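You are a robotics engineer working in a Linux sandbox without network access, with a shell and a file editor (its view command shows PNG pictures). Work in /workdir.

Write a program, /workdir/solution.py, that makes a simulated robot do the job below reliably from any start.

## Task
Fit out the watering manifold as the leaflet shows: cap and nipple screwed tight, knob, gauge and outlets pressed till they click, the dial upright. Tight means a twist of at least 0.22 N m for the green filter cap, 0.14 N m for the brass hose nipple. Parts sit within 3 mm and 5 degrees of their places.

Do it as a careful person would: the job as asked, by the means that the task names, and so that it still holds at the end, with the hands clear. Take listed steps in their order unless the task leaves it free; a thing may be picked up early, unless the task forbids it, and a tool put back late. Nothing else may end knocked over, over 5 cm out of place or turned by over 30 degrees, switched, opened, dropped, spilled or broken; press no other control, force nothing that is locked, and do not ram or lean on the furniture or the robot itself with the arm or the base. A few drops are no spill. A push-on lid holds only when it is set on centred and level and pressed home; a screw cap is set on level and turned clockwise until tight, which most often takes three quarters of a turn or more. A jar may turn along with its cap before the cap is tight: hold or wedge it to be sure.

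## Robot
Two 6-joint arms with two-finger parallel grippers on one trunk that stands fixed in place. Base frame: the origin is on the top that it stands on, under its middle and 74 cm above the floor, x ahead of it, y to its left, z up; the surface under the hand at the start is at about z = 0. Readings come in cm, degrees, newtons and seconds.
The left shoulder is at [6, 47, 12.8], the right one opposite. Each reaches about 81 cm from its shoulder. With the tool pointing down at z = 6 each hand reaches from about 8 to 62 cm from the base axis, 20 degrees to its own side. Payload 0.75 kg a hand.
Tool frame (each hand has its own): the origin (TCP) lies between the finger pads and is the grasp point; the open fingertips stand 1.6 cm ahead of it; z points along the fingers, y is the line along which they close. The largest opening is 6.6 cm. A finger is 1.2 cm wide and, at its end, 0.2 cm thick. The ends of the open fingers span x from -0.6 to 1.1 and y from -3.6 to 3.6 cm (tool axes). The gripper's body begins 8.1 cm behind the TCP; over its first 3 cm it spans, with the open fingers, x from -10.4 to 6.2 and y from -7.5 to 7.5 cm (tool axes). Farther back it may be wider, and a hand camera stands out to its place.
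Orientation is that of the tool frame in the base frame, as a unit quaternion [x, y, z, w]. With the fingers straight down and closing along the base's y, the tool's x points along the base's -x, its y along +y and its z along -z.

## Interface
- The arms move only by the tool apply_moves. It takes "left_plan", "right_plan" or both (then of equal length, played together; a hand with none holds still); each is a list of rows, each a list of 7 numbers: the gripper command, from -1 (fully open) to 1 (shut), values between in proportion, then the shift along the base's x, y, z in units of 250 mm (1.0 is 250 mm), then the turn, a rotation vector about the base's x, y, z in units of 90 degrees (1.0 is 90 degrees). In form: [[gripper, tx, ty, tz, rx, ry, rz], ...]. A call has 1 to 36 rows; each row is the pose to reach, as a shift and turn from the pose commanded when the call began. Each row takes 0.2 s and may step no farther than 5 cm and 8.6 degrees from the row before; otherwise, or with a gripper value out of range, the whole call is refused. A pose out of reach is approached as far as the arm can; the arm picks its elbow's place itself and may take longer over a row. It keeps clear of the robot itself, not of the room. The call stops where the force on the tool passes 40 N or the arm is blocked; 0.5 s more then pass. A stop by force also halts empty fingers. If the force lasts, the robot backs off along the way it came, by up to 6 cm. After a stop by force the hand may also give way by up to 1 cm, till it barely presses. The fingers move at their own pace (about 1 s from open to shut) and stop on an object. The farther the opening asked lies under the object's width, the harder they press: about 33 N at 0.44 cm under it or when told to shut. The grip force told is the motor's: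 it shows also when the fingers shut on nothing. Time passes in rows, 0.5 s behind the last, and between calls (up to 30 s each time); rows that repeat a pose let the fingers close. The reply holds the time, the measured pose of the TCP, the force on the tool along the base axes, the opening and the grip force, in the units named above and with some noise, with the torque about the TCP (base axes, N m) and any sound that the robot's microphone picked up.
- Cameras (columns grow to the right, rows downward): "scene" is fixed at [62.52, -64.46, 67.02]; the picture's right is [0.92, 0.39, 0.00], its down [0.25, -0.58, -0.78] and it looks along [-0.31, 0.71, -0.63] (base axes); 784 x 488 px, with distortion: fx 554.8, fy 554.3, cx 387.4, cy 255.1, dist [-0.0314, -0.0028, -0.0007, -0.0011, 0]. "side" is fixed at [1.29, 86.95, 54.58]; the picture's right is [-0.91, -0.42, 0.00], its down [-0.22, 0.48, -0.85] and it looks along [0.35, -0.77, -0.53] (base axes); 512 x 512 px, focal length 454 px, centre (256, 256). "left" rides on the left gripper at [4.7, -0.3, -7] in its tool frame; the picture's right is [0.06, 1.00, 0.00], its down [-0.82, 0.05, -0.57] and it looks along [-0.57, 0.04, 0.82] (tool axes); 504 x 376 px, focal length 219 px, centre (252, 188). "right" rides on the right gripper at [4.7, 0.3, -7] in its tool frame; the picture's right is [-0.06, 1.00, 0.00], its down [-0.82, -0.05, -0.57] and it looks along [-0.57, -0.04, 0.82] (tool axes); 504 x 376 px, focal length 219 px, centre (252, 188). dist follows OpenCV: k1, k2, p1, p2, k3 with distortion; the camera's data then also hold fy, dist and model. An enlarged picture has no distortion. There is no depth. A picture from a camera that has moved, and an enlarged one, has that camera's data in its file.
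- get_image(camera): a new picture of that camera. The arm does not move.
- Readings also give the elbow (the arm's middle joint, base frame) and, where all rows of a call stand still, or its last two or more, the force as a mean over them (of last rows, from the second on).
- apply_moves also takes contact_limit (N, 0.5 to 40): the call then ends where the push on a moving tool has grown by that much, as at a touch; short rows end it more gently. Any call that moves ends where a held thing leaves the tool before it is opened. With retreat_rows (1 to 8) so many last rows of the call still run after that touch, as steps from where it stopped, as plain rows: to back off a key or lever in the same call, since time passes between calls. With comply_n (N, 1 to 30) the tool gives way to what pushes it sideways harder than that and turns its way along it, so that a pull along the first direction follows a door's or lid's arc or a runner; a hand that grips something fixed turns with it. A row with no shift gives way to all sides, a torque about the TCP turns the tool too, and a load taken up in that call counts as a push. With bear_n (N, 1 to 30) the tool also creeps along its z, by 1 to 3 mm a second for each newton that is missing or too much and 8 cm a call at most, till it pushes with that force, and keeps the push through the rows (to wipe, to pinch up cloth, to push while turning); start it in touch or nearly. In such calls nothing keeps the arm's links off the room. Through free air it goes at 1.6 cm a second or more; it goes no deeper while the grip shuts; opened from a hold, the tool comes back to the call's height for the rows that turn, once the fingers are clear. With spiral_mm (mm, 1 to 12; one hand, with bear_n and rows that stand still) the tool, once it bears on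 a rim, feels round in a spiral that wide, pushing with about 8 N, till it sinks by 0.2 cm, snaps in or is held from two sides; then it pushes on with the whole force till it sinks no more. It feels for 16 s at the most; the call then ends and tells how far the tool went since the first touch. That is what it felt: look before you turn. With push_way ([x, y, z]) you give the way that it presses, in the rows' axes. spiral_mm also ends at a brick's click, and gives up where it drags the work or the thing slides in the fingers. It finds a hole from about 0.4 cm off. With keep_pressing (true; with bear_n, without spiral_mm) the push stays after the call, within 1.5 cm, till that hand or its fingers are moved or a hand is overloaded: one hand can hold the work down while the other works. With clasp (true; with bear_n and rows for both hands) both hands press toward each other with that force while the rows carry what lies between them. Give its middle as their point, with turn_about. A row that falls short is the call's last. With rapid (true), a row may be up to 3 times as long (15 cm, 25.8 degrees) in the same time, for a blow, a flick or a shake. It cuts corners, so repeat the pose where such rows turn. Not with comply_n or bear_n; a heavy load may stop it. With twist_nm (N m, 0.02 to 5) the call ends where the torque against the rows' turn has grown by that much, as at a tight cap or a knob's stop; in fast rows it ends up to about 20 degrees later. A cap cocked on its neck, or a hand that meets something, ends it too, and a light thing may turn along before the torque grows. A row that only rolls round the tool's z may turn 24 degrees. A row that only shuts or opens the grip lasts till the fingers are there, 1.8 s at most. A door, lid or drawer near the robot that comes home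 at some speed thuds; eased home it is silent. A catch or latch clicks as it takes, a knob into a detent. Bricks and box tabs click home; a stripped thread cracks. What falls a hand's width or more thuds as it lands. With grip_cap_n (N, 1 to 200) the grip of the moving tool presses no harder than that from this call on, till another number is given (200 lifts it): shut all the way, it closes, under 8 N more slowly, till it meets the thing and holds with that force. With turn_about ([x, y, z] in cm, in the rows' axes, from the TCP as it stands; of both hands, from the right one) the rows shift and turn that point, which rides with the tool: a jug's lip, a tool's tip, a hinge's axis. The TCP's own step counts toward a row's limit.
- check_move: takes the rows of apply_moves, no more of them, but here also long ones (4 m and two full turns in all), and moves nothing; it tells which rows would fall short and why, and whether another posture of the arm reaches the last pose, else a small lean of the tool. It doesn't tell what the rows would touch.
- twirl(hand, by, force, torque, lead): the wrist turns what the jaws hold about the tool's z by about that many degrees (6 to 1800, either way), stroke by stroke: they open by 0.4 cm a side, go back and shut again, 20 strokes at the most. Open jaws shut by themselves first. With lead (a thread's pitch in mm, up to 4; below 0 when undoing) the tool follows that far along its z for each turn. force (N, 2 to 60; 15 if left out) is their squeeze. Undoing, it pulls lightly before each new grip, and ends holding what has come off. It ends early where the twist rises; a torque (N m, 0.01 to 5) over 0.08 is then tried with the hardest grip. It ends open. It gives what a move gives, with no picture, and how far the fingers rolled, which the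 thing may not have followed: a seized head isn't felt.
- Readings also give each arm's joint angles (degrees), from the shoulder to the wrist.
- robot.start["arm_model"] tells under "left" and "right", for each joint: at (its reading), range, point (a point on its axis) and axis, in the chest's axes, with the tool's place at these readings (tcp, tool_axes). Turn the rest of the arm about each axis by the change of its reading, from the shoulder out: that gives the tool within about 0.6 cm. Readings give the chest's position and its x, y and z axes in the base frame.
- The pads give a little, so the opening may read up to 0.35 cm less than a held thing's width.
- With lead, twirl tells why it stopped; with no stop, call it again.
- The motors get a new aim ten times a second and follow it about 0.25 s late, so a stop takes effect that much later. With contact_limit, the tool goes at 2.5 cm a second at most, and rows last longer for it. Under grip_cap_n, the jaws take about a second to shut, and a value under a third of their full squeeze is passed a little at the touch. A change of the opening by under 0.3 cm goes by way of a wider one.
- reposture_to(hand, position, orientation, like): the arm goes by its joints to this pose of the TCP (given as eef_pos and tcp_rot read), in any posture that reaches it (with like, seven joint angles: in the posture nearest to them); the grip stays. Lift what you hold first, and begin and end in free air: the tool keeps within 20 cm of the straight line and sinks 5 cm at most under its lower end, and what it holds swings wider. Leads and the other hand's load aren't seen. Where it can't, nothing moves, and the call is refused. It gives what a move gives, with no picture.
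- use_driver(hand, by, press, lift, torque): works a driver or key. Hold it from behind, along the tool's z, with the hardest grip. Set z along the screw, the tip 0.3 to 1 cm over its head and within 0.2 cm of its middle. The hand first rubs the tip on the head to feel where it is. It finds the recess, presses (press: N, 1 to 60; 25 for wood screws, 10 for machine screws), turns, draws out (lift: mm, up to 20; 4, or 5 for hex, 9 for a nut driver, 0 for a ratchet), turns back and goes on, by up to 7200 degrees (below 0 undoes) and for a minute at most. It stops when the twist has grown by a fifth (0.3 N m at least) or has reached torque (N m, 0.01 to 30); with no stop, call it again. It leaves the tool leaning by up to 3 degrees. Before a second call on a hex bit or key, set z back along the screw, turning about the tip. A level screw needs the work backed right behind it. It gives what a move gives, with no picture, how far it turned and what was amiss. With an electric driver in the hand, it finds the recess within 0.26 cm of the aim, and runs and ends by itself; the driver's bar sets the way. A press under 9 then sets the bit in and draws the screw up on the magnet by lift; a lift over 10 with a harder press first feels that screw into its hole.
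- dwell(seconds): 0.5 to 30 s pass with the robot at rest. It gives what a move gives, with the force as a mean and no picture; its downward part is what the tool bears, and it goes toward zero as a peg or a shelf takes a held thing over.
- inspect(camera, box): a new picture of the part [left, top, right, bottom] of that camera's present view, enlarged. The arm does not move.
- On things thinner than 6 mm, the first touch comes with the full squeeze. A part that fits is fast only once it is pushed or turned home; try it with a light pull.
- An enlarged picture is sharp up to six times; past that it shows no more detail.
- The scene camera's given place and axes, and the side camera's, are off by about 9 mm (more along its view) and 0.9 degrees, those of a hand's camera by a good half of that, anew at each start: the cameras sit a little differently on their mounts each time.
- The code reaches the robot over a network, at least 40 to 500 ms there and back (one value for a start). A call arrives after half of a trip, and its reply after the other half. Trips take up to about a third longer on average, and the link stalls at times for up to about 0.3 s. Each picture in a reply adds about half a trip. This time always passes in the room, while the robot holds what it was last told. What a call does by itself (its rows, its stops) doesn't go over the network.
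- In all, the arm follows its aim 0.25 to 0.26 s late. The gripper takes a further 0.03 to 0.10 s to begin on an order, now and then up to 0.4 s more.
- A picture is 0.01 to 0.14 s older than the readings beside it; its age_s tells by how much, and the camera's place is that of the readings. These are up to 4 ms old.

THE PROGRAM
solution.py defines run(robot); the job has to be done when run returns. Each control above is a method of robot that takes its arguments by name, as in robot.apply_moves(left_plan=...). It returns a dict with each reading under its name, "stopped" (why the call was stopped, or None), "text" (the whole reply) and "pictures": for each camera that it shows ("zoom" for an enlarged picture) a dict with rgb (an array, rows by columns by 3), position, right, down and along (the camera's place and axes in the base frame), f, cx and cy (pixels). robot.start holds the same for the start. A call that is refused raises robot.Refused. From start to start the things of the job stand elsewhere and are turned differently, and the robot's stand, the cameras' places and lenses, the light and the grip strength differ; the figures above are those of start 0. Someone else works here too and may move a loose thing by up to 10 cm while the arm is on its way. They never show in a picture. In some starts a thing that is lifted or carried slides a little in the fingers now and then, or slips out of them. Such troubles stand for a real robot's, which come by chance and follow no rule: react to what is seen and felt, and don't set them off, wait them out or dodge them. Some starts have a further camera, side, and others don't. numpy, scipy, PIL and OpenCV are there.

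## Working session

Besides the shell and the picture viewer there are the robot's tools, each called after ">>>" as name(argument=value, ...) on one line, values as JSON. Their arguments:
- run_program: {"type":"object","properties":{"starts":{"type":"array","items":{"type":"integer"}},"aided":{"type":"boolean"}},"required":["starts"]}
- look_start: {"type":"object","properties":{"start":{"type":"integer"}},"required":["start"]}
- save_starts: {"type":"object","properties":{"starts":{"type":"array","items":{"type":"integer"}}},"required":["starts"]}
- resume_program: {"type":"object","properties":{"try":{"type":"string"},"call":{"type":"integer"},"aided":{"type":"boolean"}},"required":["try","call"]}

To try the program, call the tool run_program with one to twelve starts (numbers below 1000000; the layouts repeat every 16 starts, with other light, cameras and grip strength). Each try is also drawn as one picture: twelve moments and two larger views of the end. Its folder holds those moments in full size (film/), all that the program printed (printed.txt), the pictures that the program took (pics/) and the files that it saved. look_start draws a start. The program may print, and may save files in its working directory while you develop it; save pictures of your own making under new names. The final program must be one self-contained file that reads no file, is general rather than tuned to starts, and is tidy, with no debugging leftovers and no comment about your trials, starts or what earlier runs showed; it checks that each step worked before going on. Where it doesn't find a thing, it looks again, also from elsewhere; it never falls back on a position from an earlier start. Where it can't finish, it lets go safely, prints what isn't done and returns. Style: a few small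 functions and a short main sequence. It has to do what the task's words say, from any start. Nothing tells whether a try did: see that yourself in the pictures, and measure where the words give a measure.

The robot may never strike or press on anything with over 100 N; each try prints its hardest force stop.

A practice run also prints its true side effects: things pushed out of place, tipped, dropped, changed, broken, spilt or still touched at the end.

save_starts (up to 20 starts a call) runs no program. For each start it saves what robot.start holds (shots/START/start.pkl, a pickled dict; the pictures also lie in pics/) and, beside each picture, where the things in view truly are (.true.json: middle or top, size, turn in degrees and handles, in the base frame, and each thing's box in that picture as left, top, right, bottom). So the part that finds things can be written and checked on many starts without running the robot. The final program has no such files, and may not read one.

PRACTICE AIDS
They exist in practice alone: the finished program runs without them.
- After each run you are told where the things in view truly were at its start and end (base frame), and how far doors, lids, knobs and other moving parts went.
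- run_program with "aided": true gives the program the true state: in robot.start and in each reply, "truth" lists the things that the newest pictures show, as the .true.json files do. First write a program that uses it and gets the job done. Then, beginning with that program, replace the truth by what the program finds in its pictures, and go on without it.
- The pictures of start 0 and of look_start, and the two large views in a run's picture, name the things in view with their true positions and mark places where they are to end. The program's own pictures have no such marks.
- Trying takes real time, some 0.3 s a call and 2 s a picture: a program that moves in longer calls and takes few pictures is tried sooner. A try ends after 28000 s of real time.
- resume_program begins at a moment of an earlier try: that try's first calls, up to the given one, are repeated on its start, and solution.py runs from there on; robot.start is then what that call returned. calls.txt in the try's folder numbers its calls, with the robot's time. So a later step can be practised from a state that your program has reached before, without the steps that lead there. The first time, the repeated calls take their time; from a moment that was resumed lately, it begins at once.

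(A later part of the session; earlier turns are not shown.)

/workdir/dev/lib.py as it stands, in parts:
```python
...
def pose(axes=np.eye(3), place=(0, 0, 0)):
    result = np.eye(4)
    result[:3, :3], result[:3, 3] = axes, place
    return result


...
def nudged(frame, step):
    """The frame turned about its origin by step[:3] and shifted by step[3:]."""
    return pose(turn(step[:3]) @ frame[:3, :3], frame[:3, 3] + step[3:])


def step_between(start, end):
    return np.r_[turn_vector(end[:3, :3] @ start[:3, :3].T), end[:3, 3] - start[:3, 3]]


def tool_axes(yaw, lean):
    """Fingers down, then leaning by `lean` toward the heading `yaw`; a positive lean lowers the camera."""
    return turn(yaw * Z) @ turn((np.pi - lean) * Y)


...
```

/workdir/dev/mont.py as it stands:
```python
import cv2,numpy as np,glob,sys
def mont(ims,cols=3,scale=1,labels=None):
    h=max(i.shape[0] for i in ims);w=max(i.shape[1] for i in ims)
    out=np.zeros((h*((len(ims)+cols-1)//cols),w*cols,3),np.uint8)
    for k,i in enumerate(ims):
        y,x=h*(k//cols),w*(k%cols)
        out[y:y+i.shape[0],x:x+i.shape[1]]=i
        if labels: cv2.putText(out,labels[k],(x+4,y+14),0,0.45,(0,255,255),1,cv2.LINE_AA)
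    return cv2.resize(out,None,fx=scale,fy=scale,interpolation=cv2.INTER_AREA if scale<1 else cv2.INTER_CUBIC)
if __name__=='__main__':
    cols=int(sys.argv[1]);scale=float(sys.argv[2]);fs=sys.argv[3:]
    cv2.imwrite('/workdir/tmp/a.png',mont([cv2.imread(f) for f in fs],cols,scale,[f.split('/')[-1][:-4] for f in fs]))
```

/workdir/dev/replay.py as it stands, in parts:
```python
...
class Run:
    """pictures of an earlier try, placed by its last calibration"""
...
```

```bash
cd /workdir/runs; wc 020*/say.txt; head -90 020_start13/say.txt | cut -c1-220
```

```text
  668  6794 37565 020_start13/say.txt
  651  6432 35751 020_start2/say.txt
 1319 13226 73316 total
left 0.73/1.2 0.68/1.6 0.72/1.6 0.71/2.0 0.75/1.1 0.74/3.4 2
right 0.74/0.6 0.69/1.7 0.73/1.9 0.71/1.3 0.71/2.1 0.69/3.0 4

== ring call 35 t 61.2
leaflets [(array([52.63, 10.92]), 0.43), (array([ 55.63, -65.41]), 0.49)]
  found plug [ 47.95 -31.05   0.13] 1.16
  found plug [ 34.54 -35.68   0.14] 1.15
  found dripper [22.3  -9.2   0.12] 1.09
  found dripper [31.19 -1.77  0.82] 1.07
  found knob [45.92 26.34  0.15] 1.06
  found ring [21.79  0.51  0.11] 1.05
  found nipple [28.11 12.29  0.08] 1.02
  found dripper [16.57  7.1   0.08] 0.97
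  found gauge [18.12 37.65  0.15] 0.93
  found screen [21.74 16.01 -0.07] 0.92
  found mister [ 47.   -16.25   0.79] 0.85
  found mister [ 42.26 -22.22   0.81] 0.81
  found mister [ 47.47 -21.8    0.8 ] 0.79
  found cap [45.05 14.52  0.73] 0.57
 study ring left share 0.84 [21.91  0.39 -0.13] axis [ 0.01 -0.    1.  ] T[22.1, 0.4] tilt 0 yaw 35.0 z[0.0, 0.5]
 pick left [0. 0.] share 0.86 [-0.09  0.01 -0.12] call 81 t 154.2
  at [ 0.09 -0.01 -0.15]
  width 4.55 T[22.1, 0.6] tilt 1 yaw 32.0 z[0.0, 0.6]
   held 0.88 0.85  [-0.55 -0.68  0.07] [ 0.01  0.01 -0.04] w 4.55 T[36.8, 14.9] tilt 1 yaw 33.0 z[11.3, 11.9]
   held 0.84 0.80  [-0.34  0.03  0.05] [-0.   -0.   -0.01] w 4.55 T[36.3, 15.4] tilt 0 yaw 33.0 z[9.1, 9.6]
   manifold 0.74 [-0.08 -0.07  0.02]
  miss [0.22 0.45 0.29] [ 0.15  0.03 -1.57]
   held 0.83 0.83  [ 0.11  0.28 -0.03] [ 0.01 -0.   -0.03] w 4.55 T[36.4, 15.4] tilt 0 yaw 33.0 z[7.5, 8.1]
   manifold 0.73 [-0.1  -0.07  0.03]
  miss [ 0.26 -0.67  0.07] [-0.01  0.04 -0.01]
  in 0.09 0 T[36.4, 15.5] tilt 0 yaw 33.0 z[5.4, 5.9]
   manifold 0.68 [-0.09 -0.09  0.06]
  seated? share 0.72 [-0.03  0.07 -0.13] T[36.4, 15.5] tilt 0 yaw 32.0 z[5.2, 5.7]

== screen call 101 t 178.8
 study screen left share 0.80 [21.94 16.04 -0.23] axis [-0.01 -0.    1.  ] T[22.3, 16.0] tilt 0 yaw 13.0 z[0.0, 5.8]
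 pick left [0. 0.] share 0.83 [-0.12  0.   -0.19] call 108 t 194.1
  at [ 0.06  0.02 -0.01]
  width 2.24 T[22.3, 16.2] tilt 0 yaw 13.0 z[0.0, 5.8]
   held 0.87 0.88  [ 0.3   0.37 -0.06] [-0.07 -0.01  0.07] w 2.24 T[36.3, 15.0] tilt 1 yaw 14.0 z[10.7, 16.5]
   held 0.87 0.86  [0.1  0.   0.07] [ 0.   -0.01 -0.  ] w 2.24 T[36.8, 15.4] tilt 1 yaw 14.0 z[9.0, 14.9]
   manifold 0.71 [-0.06 -0.04 -0.01]
  miss [0.69 0.29 0.19] [-0.45  0.13 -1.45]
   held 0.89 0.90  [ 0.11  0.07 -0.03] [ 0.01 -0.01 -0.01] w 2.24 T[36.4, 15.4] tilt 0 yaw 14.0 z[7.6, 13.4]
   manifold 0.72 [-0.06 -0.07  0.03]
  miss [ 0.08 -0.32  0.04] [0.01 0.01 0.05]
  bear4 1.08 0 T[36.4, 15.5] tilt 0 yaw 14.0 z[4.3, 10.1]
  in 1.08 0 T[36.4, 15.5] tilt 0 yaw 14.0 z[4.3, 10.1]
   manifold 0.72 [-0.07 -0.06  0.05]
  seated? share 0.85 [-0.01 -0.01 -0.17] T[36.4, 15.4] tilt 0 yaw 12.0 z[3.0, 8.8]

== cap call 127 t 217.7
 study cap left share 0.75 [43.45 14.75  2.32] axis [ 0.99 -0.13 -0.  ] T[45.8, 14.1] tilt 90 yaw -99.0 z[-0.9, 5.6]
 plan direct inf relay 6.9 4
 pick left [-7.62 10.  ] share 0.76 [-0.12  0.03  0.05] call 134 t 261.0
  at [0.11 0.1  0.02]
  width 4.23 T[45.7, 14.3] tilt 85 yaw -93.0 z[-0.9, 5.8]
TROUBLE the left arm did not arrive call 140
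   held 0.88 0.88 SLID [-0.52 -5.24 -2.33] [ 0.16 -0.11  0.04] w 4.23 T[22.3, -0.4] tilt 85 yaw -10.0 z[3.8, 10.4]
   held 0.84 0.85  [-0.06 -0.11  0.07] [ 0.    0.01 -0.01] w 4.23 T[21.8, -0.4] tilt 89 yaw -15.0 z[1.8, 8.2]
 set down [21.3  -2.61  2.3 ] [0.26 0.97 0.  ]

== cap call 152 t 291.0
 study cap left share 0.68 [20.77 -2.62  2.24] axis [0.27 0.96 0.  ] T[21.5, -0.6] tilt 90 yaw -16.0 z[-0.3, 5.0]
 plan direct inf relay 6.4 21
 pick left [ 74.49 -25.  ] share 0.71 [-0.03 -0.1  -0.01] call 159 t 334.2
  at [ 0.12  0.04 -0.03]
  width 4.33 T[21.8, -0.7] tilt 90 yaw -15.0 z[-0.4, 5.1]
   held 0.87 0.87 SLID [ 2.14  0.58 -0.01] [ 0.05 -0.04  0.09] w 4.33 T[22.4, -0.7] tilt 22 yaw -52.0 z[5.4, 11.1]
   held 0.82 0.82 SLID [ 2.07 -0.06  1.02] [-0.    0.01  0.  ] w 4.33 T[22.1, -0.1] tilt 20 yaw -51.0 z[3.9, 9.5]
   held 0.84 0.84 SLID [ 0.88 -0.04  0.4 ] [-0.  0.  0.] w 4.33 T[22.1, -0.1] tilt 20 yaw -51.0 z[3.8, 9.4]
TROUBLE the cap sat too badly in the fingers call 169
   held 0.82 0.82 SLID [ 2.16 -0.08  1.06] [-0.    0.    0.01] w 4.33 T[22.1, -0.2] tilt 19 yaw -51.0 z[4.4, 10.0]
   held 0.85 0.85 SLID [0.23 0.1  0.06] [ 0.01 -0.01 -0.01] w 4.33 T[22.1, -0.1] tilt 20 yaw -51.0 z[4.0, 9.5]
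   held 0.86 0.86 SLID [ 0.98 -0.02  0.51] [-0.  0. -0.] w 4.33 T[22.0, -0.1] tilt 20 yaw -51.0 z[3.9, 9.5]
   STOP stopped in row 14 (left hand): the force on the tool changed by as much as was asked; the commanded pose now lies on the row's line, as far along as the tool got call 177

== cap call 181 t 368.8
  found plug [ 47.94 -31.05   0.16] 1.22
  found plug [ 34.55 -35.7    0.16] 1.18
  found dripper [22.29 -9.21  0.12] 1.12
  found knob [45.89 26.36  0.18] 1.07
  found dripper [31.17 -1.71  0.89] 1.04
  found dripper [16.54  7.11  0.05] 1.0
  found nipple [28.08 12.31  0.11] 0.99
  found cap [21.35 -0.47  0.2 ] 0.97
  found gauge [18.1  37.67  0.16] 0.96
  found mister [ 46.99 -16.23   0.83] 0.88
  found mister [ 47.47 -21.8    0.81] 0.81
  found mister [ 42.26 -22.22   0.79] 0.81
```

```bash
cd /workdir/runs; grep -h "held" 020_start13/say.txt | cut -c1-200 | head -70
```

```text
   held 0.88 0.85  [-0.55 -0.68  0.07] [ 0.01  0.01 -0.04] w 4.55 T[36.8, 14.9] tilt 1 yaw 33.0 z[11.3, 11.9]
   held 0.84 0.80  [-0.34  0.03  0.05] [-0.   -0.   -0.01] w 4.55 T[36.3, 15.4] tilt 0 yaw 33.0 z[9.1, 9.6]
   held 0.83 0.83  [ 0.11  0.28 -0.03] [ 0.01 -0.   -0.03] w 4.55 T[36.4, 15.4] tilt 0 yaw 33.0 z[7.5, 8.1]
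   held 0.87 0.88  [ 0.3   0.37 -0.06] [-0.07 -0.01  0.07] w 2.24 T[36.3, 15.0] tilt 1 yaw 14.0 z[10.7, 16.5]
   held 0.87 0.86  [0.1  0.   0.07] [ 0.   -0.01 -0.  ] w 2.24 T[36.8, 15.4] tilt 1 yaw 14.0 z[9.0, 14.9]
   held 0.89 0.90  [ 0.11  0.07 -0.03] [ 0.01 -0.01 -0.01] w 2.24 T[36.4, 15.4] tilt 0 yaw 14.0 z[7.6, 13.4]
   held 0.88 0.88 SLID [-0.52 -5.24 -2.33] [ 0.16 -0.11  0.04] w 4.23 T[22.3, -0.4] tilt 85 yaw -10.0 z[3.8, 10.4]
   held 0.84 0.85  [-0.06 -0.11  0.07] [ 0.    0.01 -0.01] w 4.23 T[21.8, -0.4] tilt 89 yaw -15.0 z[1.8, 8.2]
   held 0.87 0.87 SLID [ 2.14  0.58 -0.01] [ 0.05 -0.04  0.09] w 4.33 T[22.4, -0.7] tilt 22 yaw -52.0 z[5.4, 11.1]
   held 0.82 0.82 SLID [ 2.07 -0.06  1.02] [-0.    0.01  0.  ] w 4.33 T[22.1, -0.1] tilt 20 yaw -51.0 z[3.9, 9.5]
   held 0.84 0.84 SLID [ 0.88 -0.04  0.4 ] [-0.  0.  0.] w 4.33 T[22.1, -0.1] tilt 20 yaw -51.0 z[3.8, 9.4]
   held 0.82 0.82 SLID [ 2.16 -0.08  1.06] [-0.    0.    0.01] w 4.33 T[22.1, -0.2] tilt 19 yaw -51.0 z[4.4, 10.0]
   held 0.85 0.85 SLID [0.23 0.1  0.06] [ 0.01 -0.01 -0.01] w 4.33 T[22.1, -0.1] tilt 20 yaw -51.0 z[4.0, 9.5]
   held 0.86 0.86 SLID [ 0.98 -0.02  0.51] [-0.  0. -0.] w 4.33 T[22.0, -0.1] tilt 20 yaw -51.0 z[3.9, 9.5]
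   held 0.79 0.82  [ 0.26 -0.29  0.01] [-0.01 -0.02 -0.03] w 4.58 T[36.8, 14.9] tilt 1 yaw -40.0 z[12.7, 16.8]
   held 0.78 0.83  [ 0.1  -0.09  0.07] [-0.01 -0.01  0.02] w 4.58 T[36.5, 15.6] tilt 0 yaw -40.0 z[10.7, 14.7]
   held 0.77 0.81  [-0.07  0.23 -0.05] [ 0.01 -0.    0.03] w 4.58 T[36.4, 15.4] tilt 0 yaw -40.0 z[9.3, 13.4]
   held 0.78 0.60  [ 0.11 -0.03  0.07] [-0.02  0.01  0.02] w 2.72 T[36.9, 25.8] tilt 2 yaw -86.0 z[10.1, 14.4]
   held 0.79 0.78  [ 0.05 -0.01  0.06] [ 0.01 -0.01 -0.02] w 2.72 T[36.6, 26.3] tilt 0 yaw -87.0 z[7.3, 11.5]
   held 0.78 0.64  [ 0.06  0.01 -0.06] [ 0. -0. -0.] w 2.72 T[36.5, 26.2] tilt 0 yaw -86.0 z[6.2, 10.4]
   held 0.72 0.75  [0.09 0.09 0.  ] [-0.11  0.   -0.04] w 2.83 T[36.9, 21.0] tilt 2 yaw -61.0 z[9.9, 13.4]
   held 0.75 0.76  [0.11 0.13 0.01] [-0.    0.   -0.01] w 2.83 T[36.6, 21.4] tilt 1 yaw -61.0 z[7.1, 10.5]
   held 0.74 0.79  [0.18 0.01 0.07] [-0.   -0.01  0.01] w 2.83 T[36.4, 21.5] tilt 1 yaw -61.0 z[6.1, 9.4]
   held 0.75 0.77  [ 0.09 -0.04 -0.02] [-0.01 -0.    0.01] w 2.83 T[36.5, 21.4] tilt 1 yaw -61.0 z[5.9, 9.2]
   held 0.95 0.95 SLID [2.6  0.13 3.34] [-0.03 -0.11  0.01] w 3.87 T[36.6, 9.6] tilt 4 yaw -90.0 z[8.2, 12.5]
   held 0.91 0.92 SLID [ 1.94 -0.19  3.39] [ 0.02 -0.14 -0.06] w 3.87 T[36.8, 9.2] tilt 1 yaw -90.0 z[7.6, 11.5]
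   held 0.99 0.99 SLID [-2.09 -0.54  1.03] [-0.01  0.16 -0.08] w 3.87 T[36.6, 9.5] tilt 2 yaw -90.0 z[8.3, 12.4]
   held 1.00 0.61  [ 0.06 -0.1   0.03] [-0.01 -0.01  0.01] w 3.87 T[22.3, 0.4] tilt 3 yaw 48.0 z[5.2, 9.4]
   held 0.94 0.98  [ 0.36  0.13 -0.13] [-0.08 -0.05  0.01] w 3.85 T[36.5, 9.8] tilt 4 yaw -90.0 z[9.3, 13.6]
   held 0.95 0.96 SLID [-1.73  0.5  -2.63] [0.02 0.1  0.06] w 3.85 T[36.7, 9.1] tilt 2 yaw -89.0 z[6.7, 10.8]
   held 0.98 0.97 SLID [-0.3   0.02 -1.58] [ 0.  0. -0.] w 3.85 T[36.6, 9.5] tilt 1 yaw -90.0 z[5.9, 9.8]
   held 0.78 0.30  [-0.06 -0.46  0.01] [-0.07 -0.01 -0.05] w 1.45 T[39.8, 0.8] tilt 1 yaw -110.0 z[9.2, 12.2]
   held 0.91 0.46  [ 0.07 -0.34  0.07] [-0.    0.   -0.02] w 1.45 T[39.7, 0.3] tilt 1 yaw -111.0 z[6.4, 9.4]
   held 0.87 0.58  [ 0.07 -0.21 -0.01] [-0.01 -0.   -0.  ] w 1.45 T[39.6, 0.6] tilt 1 yaw -111.0 z[5.9, 8.9]
   held 0.85 0.59  [-0.02 -0.15  0.02] [-0.01 -0.    0.  ] w 1.45 T[39.4, 0.6] tilt 1 yaw -111.0 z[6.0, 9.1]
   held 0.85 0.80  [-0.01 -0.35  0.05] [-0.04 -0.01 -0.08] w 1.44 T[33.8, -3.5] tilt 1 yaw 41.0 z[9.9, 12.9]
   held 0.87 0.48  [ 0.02 -0.32  0.06] [-0.01 -0.   -0.01] w 1.44 T[33.8, -3.8] tilt 1 yaw 40.0 z[6.9, 9.9]
   held 0.89 0.90 SLID [-0.1   6.33  3.69] [0.12 0.02 0.13] w 1.44 T[33.5, -3.6] tilt 1 yaw 40.0 z[5.8, 8.9]
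   held 0.87 0.74  [-0.07 -0.08  0.14] [-0.  0. -0.] w 1.44 T[33.3, -3.7] tilt 5 yaw 44.0 z[5.9, 9.1]
   held 0.79 0.76  [-0.46 -0.19  0.27] [-0.1   0.05  0.05] w 1.45 T[40.0, 5.1] tilt 2 yaw -41.0 z[9.1, 16.3]
   held 0.79 0.80  [ 0.14  0.12 -0.02] [-0.02 -0.01  0.05] w 1.45 T[39.2, 4.7] tilt 1 yaw -40.0 z[5.4, 12.5]
   held 0.78 0.78  [ 0.05  0.08 -0.06] [-0.01 -0.    0.02] w 1.45 T[39.4, 4.7] tilt 0 yaw -40.0 z[6.0, 13.1]
   held 0.81 0.22  [-0.75 -0.5   0.19] [-0.09  0.06  0.05] w 1.45 T[40.1, -3.3] tilt 3 yaw -86.0 z[9.7, 16.9]
   held 0.76 0.37  [-0.18 -0.28  0.1 ] [ 0.01  0.02 -0.09] w 1.45 T[39.4, -3.6] tilt 1 yaw -86.0 z[7.0, 14.1]
   held 0.80 0.42  [-0.07  0.01  0.09] [ 0.01  0.   -0.01] w 1.45 T[39.4, -3.6] tilt 0 yaw -86.0 z[5.8, 12.9]
   held 0.77 0.36  [ 0.69 -0.27 -0.01] [-0.07 -0.08  0.01] w 1.46 T[40.0, -7.9] tilt 2 yaw -27.0 z[9.6, 16.8]
   held 0.81 0.81  [ 0.   -0.63  0.01] [ 0.01  0.02 -0.13] w 1.46 T[39.4, -7.7] tilt 1 yaw -26.0 z[7.3, 14.4]
   held 0.77 0.75  [ 0.18 -0.16  0.02] [ 0.02 -0.02 -0.08] w 1.46 T[39.5, -7.9] tilt 0 yaw -27.0 z[5.8, 12.9]
```

```bash
cd /workdir/runs; grep -n -A14 "held 0.77 0.81  \[-0.07" 020_start13/say.txt | cut -c1-330; echo; grep -n "twirl" 020_start*/say.txt | cut -c1-330
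```

```text
99:   held 0.77 0.81  [-0.07  0.23 -0.05] [ 0.01 -0.    0.03] w 4.58 T[36.4, 15.4] tilt 0 yaw -40.0 z[9.3, 13.4]
100-   manifold 0.73 [-0.08 -0.08  0.02]
101-  miss [-0.07 -0.08 -0.12] [ 0.05 -0.    0.12]
102-  bear4 0.44 0 T[36.5, 15.4] tilt 0 yaw -39.0 z[6.3, 10.3]
103-  in 0.44 0 T[36.5, 15.4] tilt 0 yaw -39.0 z[6.3, 10.3]
104-  twirl 561.0 5 [] [36.18 15.34  9.4 ] T[36.5, 15.4] tilt 0 yaw 122.0 z[6.0, 10.0]
105-  twirl 252.0 4 [] [36.32 15.39  9.54] T[36.5, 15.4] tilt 0 yaw -130.0 z[5.8, 9.8]
106-  twirl 292.0 5 [] [36.53 14.61 10.17] T[36.5, 15.4] tilt 0 yaw -45.0 z[5.7, 9.7]
107-  twirl 7.0 1 ['stopped: the grip shut on nothing'] [36.96 14.11 11.36] T[36.5, 15.4] tilt 0 yaw -45.0 z[5.7, 9.7]
108-  twirl 0.0 0 ['stopped: the jaws are shut, and hold nothing'] [36.96 14.11 11.36] T[36.5, 15.4] tilt 0 yaw -45.0 z[5.7, 9.7]
109-  twirl 0.0 0 ['stopped: the jaws are shut, and hold nothing'] [36.97 14.12 11.36] T[36.5, 15.4] tilt 0 yaw -45.0 z[5.7, 9.7]
110-  twirl 0.0 0 ['stopped: the jaws are shut, and hold nothing'] [36.97 14.12 11.36] T[36.5, 15.4] tilt 0 yaw -45.0 z[5.7, 9.7]
111-  twirl 0.0 0 ['stopped: the jaws are shut, and hold nothing'] [36.97 14.13 11.36] T[36.5, 15.4] tilt 0 yaw -45.0 z[5.7, 9.7]
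112-TROUBLE the cap did not get tight call 251
113-

020_start13/say.txt:104:  twirl 561.0 5 [] [36.18 15.34  9.4 ] T[36.5, 15.4] tilt 0 yaw 122.0 z[6.0, 10.0]
020_start13/say.txt:105:  twirl 252.0 4 [] [36.32 15.39  9.54] T[36.5, 15.4] tilt 0 yaw -130.0 z[5.8, 9.8]
020_start13/say.txt:106:  twirl 292.0 5 [] [36.53 14.61 10.17] T[36.5, 15.4] tilt 0 yaw -45.0 z[5.7, 9.7]
020_start13/say.txt:107:  twirl 7.0 1 ['stopped: the grip shut on nothing'] [36.96 14.11 11.36] T[36.5, 15.4] tilt 0 yaw -45.0 z[5.7, 9.7]
020_start13/say.txt:108:  twirl 0.0 0 ['stopped: the jaws are shut, and hold nothing'] [36.96 14.11 11.36] T[36.5, 15.4] tilt 0 yaw -45.0 z[5.7, 9.7]
020_start13/say.txt:109:  twirl 0.0 0 ['stopped: the jaws are shut, and hold nothing'] [36.97 14.12 11.36] T[36.5, 15.4] tilt 0 yaw -45.0 z[5.7, 9.7]
020_start13/say.txt:110:  twirl 0.0 0 ['stopped: the jaws are shut, and hold nothing'] [36.97 14.12 11.36] T[36.5, 15.4] tilt 0 yaw -45.0 z[5.7, 9.7]
020_start13/say.txt:111:  twirl 0.0 0 ['stopped: the jaws are shut, and hold nothing'] [36.97 14.13 11.36] T[36.5, 15.4] tilt 0 yaw -45.0 z[5.7, 9.7]
020_start13/say.txt:211:  twirl 491.0 7 [] [36.08 26.21  7.11] T[36.5, 26.2] tilt 0 yaw 146.0 z[4.9, 9.1]
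020_start13/say.txt:212:  twirl 540.0 4 [] [35.12 26.45  7.16] T[36.5, 26.2] tilt 0 yaw -38.0 z[4.6, 8.8]
020_start13/say.txt:213:  twirl 86.0 3 ['stopped: the twist at the wrist rose to the torque asked for'] [35.92 26.5   7.5 ] T[36.5, 26.2] tilt 0 yaw -77.0 z[4.6, 8.8]
020_start13/say.txt:214:  twirl 37.0 1 ['stopped: the grip shut on nothing'] [37.54 26.33  8.04] T[36.5, 26.2] tilt 0 yaw -78.0 z[4.6, 8.8]
020_start13/say.txt:215:  twirl 0.0 0 ['stopped: the jaws are shut, and hold nothing'] [37.53 26.34  8.02] T[36.5, 26.2] tilt 0 yaw -78.0 z[4.6, 8.8]
020_start13/say.txt:216:  twirl 0.0 0 ['stopped: the jaws are shut, and hold nothing'] [37.52 26.33  8.02] T[36.5, 26.2] tilt 0 yaw -78.0 z[4.6, 8.8]
020_start13/say.txt:217:  twirl 0.0 0 ['stopped: the jaws are shut, and hold nothing'] [37.52 26.33  8.02] T[36.5, 26.2] tilt 0 yaw -78.0 z[4.6, 8.8]
020_start13/say.txt:218:  twirl 0.0 0 ['stopped: the jaws are shut, and hold nothing'] [37.52 26.33  8.02] T[36.5, 26.2] tilt 0 yaw -78.0 z[4.6, 8.8]
020_start2/say.txt:69:  twirl 612.0 5 [] [36.56 15.36  9.49] T[36.5, 15.4] tilt 0 yaw 117.0 z[6.0, 10.0]
020_start2/say.txt:70:  twirl 236.0 4 [] [36.76 15.3   8.42] T[36.5, 15.4] tilt 0 yaw -116.0 z[5.8, 9.8]
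020_start2/say.txt:71:  twirl 253.0 4 [] [36.77 15.36  8.94] T[36.5, 15.4] tilt 0 yaw 5.0 z[5.7, 9.7]
020_start2/say.txt:72:  twirl 7.0 2 ['stopped: the twist at the wrist rose to the torque asked for'] [36.93 15.11  9.59] T[36.5, 15.4] tilt 0 yaw 0.0 z[5.7, 9.7]
```

```bash
cd /workdir/runs; ls 020_start13 020_start2; cat 020_start13/printed.txt | head -60; sed -n 236,250p 020_start13/calls.txt | cut -c1-250
```

```text
020_start13:
cal.pkl
calls.txt
film
film.png
log.pkl
pics
printed.txt
say.txt
solution.py

020_start2:
cal.pkl
calls.txt
film
film.png
log.pkl
pics
printed.txt
say.txt
solution.py
cap: the left arm did not arrive
cap: the cap sat too badly in the fingers
cap: the cap did not get tight
cap: no way was found to take a cap
cap: no way was found to take a cap
cap: the cap had been moved
cap: the left arm was stopped: stopped in row 5 (left hand): the force on the tool passed its limit at 63 N (the readings are from after the stop); the commanded pose is now the measured one
cap: no cap was found
cap: no cap was found
cap: the cap had been moved
nipple: the nipple did not get tight
nipple: the nipple was not where it had been seen
nipple: the nipple had been moved
nipple: the left arm was stopped: stopped in row 4 (left hand): the force on the tool passed its limit at 46 N (the readings are from after the stop); the commanded pose is now the measured one
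nipple: the nipple had been moved
nipple: the left arm was stopped: stopped in row 4 (left hand): the force on the tool passed its limit at 64 N (the readings are from after the stop); the commanded pose is now the measured one
nipple: no way was found to take a nipple
nipple: the left arm was stopped: stopped in row 4 (left hand): the force on the tool passed its limit at 63 N (the readings are from after the stop); the commanded pose is now the measured one
nipple: the left arm was stopped: stopped in row 4 (left hand): the force on the tool passed its limit at 46 N (the readings are from after the stop); the commanded pose is now the measured one
nipple: the nipple was not where it had been seen
gauge: the gauge sat too badly in the fingers
dripper: no way was found to take a dripper
dripper: no way was found to take a dripper
dripper: no way was found to take a dripper
dripper: no way was found to take a dripper
dripper: no way was found to take a dripper
dripper: no way was found to take a dripper
dripper: no way was found to take a dripper
dripper: no way was found to take a dripper
dripper: no way was found to take a dripper
dripper: no way was found to take a dripper
dripper: no way was found to take a dripper
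dripper: no way was found to take a dripper
dripper: no way was found to take a dripper
dripper: no way was found to take a dripper
dripper: no way was found to take a dripper
dripper: no way was found to take a dripper
dripper: no way was found to take a dripper
dripper: no way was found to take a dripper
dripper: no way was found to take a dripper
dripper: no way was found to take a dripper
dripper: no way was found to take a dripper
dripper: no way was found to take a dripper
dripper: no way was found to take a dripper
dripper: no way was found to take a dripper
dripper: no way was found to take a dripper
dripper: no way was found to take a dripper
dripper: no way was found to take a dripper
dripper: no way was found to take a dripper
dripper: no way was found to take a dripper
dripper: no way was found to take a dripper
Not done: cap, nipple, dripper, dripper, dripper
calls 1299 real 4448 cpu 953
236 494.1 s get_image
237 496.1 s apply_moves
238 497.9 s apply_moves
239 497.9 s inspect
240 498.6 s get_image
241 500.2 s apply_moves
242 502.2 s apply_moves
243 568.6 s twirl
244 632.5 s twirl
245 723.0 s twirl
246 772.7 s twirl
247 774.7 s twirl
248 776.8 s twirl
249 778.9 s twirl
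250 781.0 s twirl
```

```bash
cd /workdir/dev; for f in x3.py x4.py x5.py; do echo "--- $f"; cat $f | head -50; done; python3 - <<'E'
from replay import *
R=Run('020_start13')
m=R.L[0][2]['arm_model']['left']; print(m['range'],m['at']); print(np.degrees(R.arms[0].limits))
print(R.L[242][0],R.L[242][1].keys(),R.L[242][2]['text'][:1500])
print(R.L[243][2]['text'][:1500])
E
```

```text
--- x3.py
def say(*a):
    print(*a, file=open('say.txt', 'a'))

def run(robot):
    link = Link(robot); arms = [Arm(link, 'left'), Arm(link, 'right')]
    rnd = np.random.default_rng(0)
    tip = np.array([.4, 0, 3.])
    arms[1].follow(joint_path(arms[1], [arms[1].tool, pose(tool_axes(0, 0), (30, -50, 26))]))
    arm = arms[0]
    for place, yaw, lean in (((35, 25, 16), 0, 0), ((38, 5, 16), -1, .2), ((28, 40, 15), .5, 0), ((40, -4, 17), -.9, .35)):
        for mode in ('back', 'backslow', 'back2', 'wrist'):
            for rep in range(2):
                G = pose(tool_axes(yaw, lean), np.array(place) + rnd.normal(size=3) * .5)
                arm.follow(joint_path(arm, [arm.tool, shifted(G, 4 * Z + np.r_[rnd.normal(size=2) * 3, 0])]))
                radial = unit((G[:3, 3] - arm.shoulder) * [1, 1, 0])
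                def back(k, corr):
                    sw = corr[:3] + k * radians(3) * radial
                    return np.r_[sw, corr[3:] + k * up * Z - np.cross(sw, G[:3, :3] @ tip)]
                up = 1.5 if mode == 'back2' else 2.5
                ramp = (.6, .25, .08, 0) if mode == 'backslow' else (.5, 0)
                out = []
                if mode != 'wrist':
                    arm.glide(nudged(G, back(1, np.zeros(6))))
                    arm.play([back(k - 1, np.zeros(6)) for k in ramp])
                else:
                    arm.glide(G)
                for it in range(5):
                    T = arm.tool; miss = put(G, tip) - put(T, tip)
                    out.append('%5.1f%5.1f%5.1f' % (10 * miss @ radial, 10 * miss @ np.cross(Z, radial), 10 * miss[2]))
                    if it == 4: break
                    if mode != 'wrist':
                        corr = np.r_[step_between(T, G)[:3] * (it == 0), miss]
                        arm.play([back(k, corr) for k in (1, 1) + ramp])
                    else:
                        q = arm.solve(T)
                        J = np.array([(put(arm.forward(q + 1e-4 * e), tip) - put(arm.forward(q), tip)) / 1e-4 for e in np.eye(6)]).T
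                        dq = np.zeros(6); use = [1, 3, 4]
                        dq[use] = np.linalg.solve(J[:, use], miss * [1, 1, abs(miss[2]) > .15])
                        arm.play([step_between(arm.forward(q), arm.forward(q + dq))])
                T = arm.tool
                arm.play([np.r_[0, 0, 0, 0, 0, -.3 * k] for k in (1, 2, 3)])
                m = put(arm.tool, tip) - put(T, tip)
                say('%-9s' % mode, ' |'.join(out), '  desc %5.1f%5.1f%5.1f' % (10 * m @ radial, 10 * m @ np.cross(Z, radial), 10 * m[2]))
--- x4.py
def say(*a):
    print(*a, file=open('say.txt', 'a'))

SURVEY = ((14, 21, -8), (28, 21, 0), (40, 21, 4), (48, 22, 10), (49, 44, 6), (41, 44, 0), (28, 44, 0))

class Job:
    def __init__(self, robot):
        self.link = Link(robot)
        self.arms = [Arm(self.link, 'left'), Arm(self.link, 'right')]
        self.cal = Calibration(self.arms)
        self.parts = []

    def room(self, without=None):
        free_to = max([47.5] + ([without.middle[0] + 3] if without else []))
        heights = fixed_heights(self.arms, self.cal.manifold, free_to)
        for part in self.parts:
            if part is not without:
                points = surface(part.kind, part.frame).reshape(-1, 3)
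                stamp(heights, points, 0, points[:, 2].max())
        return Room(heights)

    def park(self, arm):
        goal = pose(tool_axes(0, 0), (30, 50 * arm.side, 26))
        if norm(arm.tool[:3, 3] - goal[:3, 3]) > 8:
            travel(arm, goal, self.room())

    def use(self, arm):
        self.park(self.arms[arm.side > 0])

    def calibrate(self, arm):
        s, cal = arm.side, self.cal
        self.use(arm)
        travel(arm, pose(tool_axes(0, radians(12)), (30, 10 * s, 28)), self.room())
        for w in (3., 6.6):
            arm.grip(w)
            say('fingers', round(cal.note_fingers(arm.look(put(arm.tool, (0, 0, .8)), w + 1)), 2))
        ps = [arm.look()]
        if cal.manifold is None: cal.note_manifold(ps[0], pose(place=(35, 4, 0)), (.09, .09, .3, 8, 15, 1.2), 30000)
        else: cal.note_manifold(ps[0], cal.manifold, (.09, .09, .2, 4, 4, 1.5), 15000)
        for y, yaw, lean, d in ((0, 0, 20, 17), (0, -50, 25, 15), (3, -100, 0, 15), (10, -40, -10, 14), (5, 70, 10, 15)):
            target = put(cal.manifold, (0, y * s, 4))
            for k in range(30):
                A = tool_axes(radians(yaw * s), radians(lean))
                G = pose(A, target - d * A[:, 2] - 1.5 * A[:, 0])
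                if arm.slack(G) > radians(5): break
                target = target + unit((arm.shoulder - target) * [1, 1, 0])
            travel(arm, G, self.room())
            ps.append(arm.look())
            cal.note_manifold(ps[-1], cal.manifold, (.08, .08, .1, 2.5, 2.5, 1.5), 8000)
        for p in ps:
--- x5.py
def say(*a):
    print(*a, file=open('say.txt', 'a'))

SURVEY = ((16, 12, 0, -8), (20, 32, -40, -15), (31, 10, -90, 5), (34, 21, -90, 0), (34, 33, -90, 0), (34, 45, -90, 0), (32, 57, -90, 0), (45, 48, -20, 0), (47, 30, 0, 0))

class Job:
    def __init__(self, robot):
        self.link = Link(robot)
        self.arms = [Arm(self.link, 'left'), Arm(self.link, 'right')]
        self.cal = Calibration(self.arms)
        self.parts = []

    def room(self, without=None):
        free_to = max([47.5] + ([without.middle[0] + 3] if without else []))
        heights = fixed_heights(self.arms, self.cal.manifold, free_to)
        for part in self.parts:
            if part is not without:
                points = surface(part.kind, part.frame).reshape(-1, 3)
                stamp(heights, points, 0, points[:, 2].max())
        return Room(heights)

    def park(self, arm):
        goal = pose(tool_axes(0, 0), (30, 50 * arm.side, 26))
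        if norm(arm.tool[:3, 3] - goal[:3, 3]) > 8:
            travel(arm, goal, self.room())

    def use(self, arm):
        self.park(self.arms[arm.side > 0])

    def calibrate(self, arm):
        s, cal = arm.side, self.cal
        self.use(arm)
        travel(arm, pose(tool_axes(0, radians(12)), (30, 10 * s, 28)), self.room())
        for w in (3., 6.6):
            arm.grip(w)
            say('fingers', round(cal.note_fingers(arm.look(put(arm.tool, (0, 0, .8)), w + 1)), 2))
        ps = [arm.look()]
        if cal.manifold is None: cal.note_manifold(ps[0], pose(place=(35, 4, 0)), (.09, .09, .3, 8, 15, 1.2), 30000)
        else: cal.note_manifold(ps[0], cal.manifold, (.09, .09, .2, 4, 4, 1.5), 15000)
        for y, yaw, lean, d in ((0, 0, 20, 17), (0, -50, 25, 15), (3, -100, 0, 15), (10, -40, -10, 14), (5, 70, 10, 15)):
            target = put(cal.manifold, (0, y * s, 4))
            for k in range(30):
                A = tool_axes(radians(yaw * s), radians(lean))
                G = pose(A, target - d * A[:, 2] - 1.5 * A[:, 0])
                if arm.slack(G) > radians(5): break
                target = target + unit((arm.shoulder - target) * [1, 1, 0])
            travel(arm, G, self.room())
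            ps.append(arm.look())
            cal.note_manifold(ps[-1], cal.manifold, (.08, .08, .1, 2.5, 2.5, 1.5), 8000)
        for p in ps:
[[-175.0, 175.0], [-104.0, 70.0], [0.0, 0.0], [2.0, 178.0], [-175.0, 175.0], [-105.0, 126.0], [-175.0, 175.0]] [51.89, 16.34, 0.0, 66.13, 0.18, 98.45, 51.62]
[[-175.    175.  ]
 [ -92.86   81.14]
 [  -9.06  166.94]
 [-100.    100.  ]
 [  18.    126.  ]
 [-175.    175.  ]]
apply_moves dict_keys(['left_plan', 'bear_n', 'push_way']) time_s: 502.2
left_eef_pos: [36.43, 14.59, 9.09]
left_tcp_rot: [0.029, 0.999, -0.003, 0.032]
left_force: [2.1, -2.2, 5.6]
left_mean force: [1.07, -1.33, 3.47]
left_moment: [0.2, 0.24, -0.02]
left_width: 4.58
left_finger_force: 32.9
left_joint angles: [47.9, 18.7, 0.0, 91.3, -2.6, 67.2, 45.5]
left_elbow: [16.09, 35.65, 39.12]
right_eef_pos: [29.65, -50.58, 26.2]
right_tcp_rot: [-0.004, 1.0, -0.011, -0.006]
right_force: [0.4, -0.6, -0.2]
right_mean force: [0.71, 0.02, 0.07]
right_moment: [-0.01, 0.01, 0.01]
right_width: 6.62
right_finger_force: 0.1
right_joint angles: [-7.5, -22.0, 0.0, 105.7, -1.4, 96.9, -8.1]
right_elbow: [0.5, -46.19, 42.88]
left joints allow a turn about the tool's z of: [220.0, -130.0]
chest position: [0.02, 0.01, 12.82]
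chest axes: [[1.0, 0.0, 0.0001], [0.0, 1.0, 0.0], [-0.0001, 0.0, 1.0]]
time_s: 568.6
left_eef_pos: [36.57, 14.34, 9.33]
left_tcp_rot: [0.925, -0.378, 0.029, -0.014]
left_force: [-1.5, 2.0, 1.5]
left_mean force: [-0.92, 1.98, 1.36]
left_moment: [-0.12, 0.02, 0.02]
left_width: 6.59
left_finger_force: 0.1
left_joint angles: [48.2, 19.4, 0.0, 89.8, -3.1, 68.4, -175.2]
left_elbow: [16.53, 35.37, 38.84]
right_eef_pos: [29.64, -50.58, 26.23]
right_tcp_rot: [-0.004, 1.0, -0.011, -0.005]
right_force: [0.0, -0.3, 0.2]
right_mean force: [0.13, 0.07, 0.04]
right_moment: [-0.01, -0.03, 0.01]
right_width: 6.62
right_finger_force: 0.2
right_joint angles: [-7.5, -22.1, 0.0, 105.7, -1.4, 96.9, -8.2]
right_elbow: [0.3, -46.2, 42.84]
chest position: [0.02, 0.01, 12.82]
chest axes: [[1.0, 0.0, 0.0], [0.0, 1.0, 0.0], [0.0, 0.0, 1.0]]
fingers rolled: 561.0
strokes: 5
```

```bash
cd /workdir/dev; cat > y1.py <<'E'
from replay import *
import sys
R=Run(sys.argv[1])
def rp(r,n): return pose(Rotation.from_quat(r[n+'_tcp_rot']).as_matrix(), r[n+'_eef_pos'])
aim={n:pose(tool_axes(0,0),R.L[0][2][n+'_eef_pos']) for n in('left','right')}
for i,(name,k,r,_) in enumerate(R.L[1:int(sys.argv[2])]):
    if name!='apply_moves': continue
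    for n in aim:
        if n+'_plan' in k:
            row=np.array(k[n+'_plan'][-1]); aim[n]=nudged(aim[n],np.r_[row[4:]*np.pi/2,row[1:4]*25])
            d=step_between(rp(r,n),aim[n])
            if i%4==0 or r['stopped'] or 130<i<142: print(i+1,n,len(k[n+'_plan']),np.degrees(d[:3]),d[3:],r['stopped'] or '', 'bear' if 'bear_n' in k else '')
E
python3 y1.py 020_start13 243
```

```text
1 right 11 [-0.11 -0.57 -0.35] [-0.28  0.12 -0.46]  
5 left 1 [-1.67 -1.32  0.34] [-0.13  0.18  0.74]  
25 right 5 [ 0.88 -0.58 -0.24] [0.06 0.17 0.01]  
29 right 9 [ 0.59 -0.72 -0.16] [ 0.07  0.04 -0.  ]  
33 right 16 [ 2.07 -1.32 -0.55] [-0.11  0.06  1.16]  
81 left 6 [-0.25  0.23  0.6 ] [ 0.21 -0.14 -0.48]  
85 left 1 [-0.6  -0.23  0.25] [ 0.14 -0.3  -0.44]  
89 left 6 [-0.38 -0.22  0.48] [ 0.23 -0.1  -0.5 ]  
93 left 6 [-0.09 -0.32  0.27] [ 0.09 -0.02 -0.44]  
97 left 1 [-0.22 -0.54  0.38] [ 0.18 -0.09 -0.29]  
101 left 10 [-0.34 -0.31  0.07] [-0.12 -0.04 -0.61]  
105 left 10 [-0.6  -0.57  0.54] [ 0.35 -0.32 -0.22]  
109 left 5 [ 0.05 -0.15  0.27] [ 0.1  -0.12 -0.64]  
117 left 6 [-0.18  0.09  0.46] [ 0.16 -0.05 -0.46]  
121 left 1 [-0.4  -0.28  0.51] [ 0.13 -0.04 -0.36]  
129 left 16 [-0.45 -0.58  0.59] [ 0.24 -0.07  3.05]  
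132 left 6 [-0.42 -0.58  0.66] [ 0.25 -0.03  3.04]  
134 left 6 [-0.36 -0.28  0.38] [ 0.22 -0.11  3.21]  
135 left 9 [-0.14 -0.3   0.52] [ 0.22 -0.06  3.09]  
136 left 1 [-0.14 -0.3   0.52] [ 0.21 -0.06  3.07]  
137 left 1 [-0.27 -0.4   0.51] [ 0.2  -0.09  3.21]  
138 left 4 [-1.82 -1.98  0.43] [ 0.53 -0.44  5.11]  
139 left 23 [-0.7  -2.98 29.01] [ -8.69  -5.12 -16.03]  
140 left 4 [-0.78 -3.03 28.85] [ -8.73  -5.08 -12.89]  
141 left 8 [ 0.19 -1.11 28.76] [ -8.84  -5.44 -13.62]  
145 left 6 [ 1.21  2.   28.67] [ -8.56  -5.58 -13.51]  
149 left 5 [-0.13  1.02 28.7 ] [ -8.42  -5.96 -11.83]  
157 left 6 [ 5.38 14.82 24.07] [ -8.42  -5.51 -13.73]  
161 left 1 [ 5.97 14.38 23.91] [ -8.54  -5.58 -13.69]  
165 left 2 [-15.44 -10.06  22.23] [ -8.64  -5.56 -13.52]  
169 left 4 [-17.31 -10.65  22.08] [ -8.58  -5.71 -11.87]  
176 left 15 [-15.67  -9.43  22.86] [ -8.51  -5.63 -15.63] stopped in row 14 (left hand): the force on the tool changed by as much as was asked; the commanded pose now lies on the row's line, as far along as the tool got 
177 left 1 [-16.05  -9.44  23.06] [ -8.51  -5.67 -15.64]  
181 left 1 [-17.37 -10.18  22.74] [ -8.45  -5.57 -14.43]  
201 left 9 [ 2.51 -5.77 28.37] [ -8.86  -5.35 -16.17]  
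221 left 16 [-10.65  -7.98  26.06] [ -8.72  -5.74 -15.9 ]  
225 left 14 [ 0.31 -3.53 28.76] [ -8.64  -5.81 -15.79]  
229 left 7 [ 1.69 -2.48 28.85] [ -8.5   -5.53 -16.35]  
237 left 6 [ 1.12 -3.24 28.69] [ -8.56  -5.48 -16.32]  
241 left 4 [ 1.47 -3.36 28.83] [ -8.49  -5.46 -16.34]  
```

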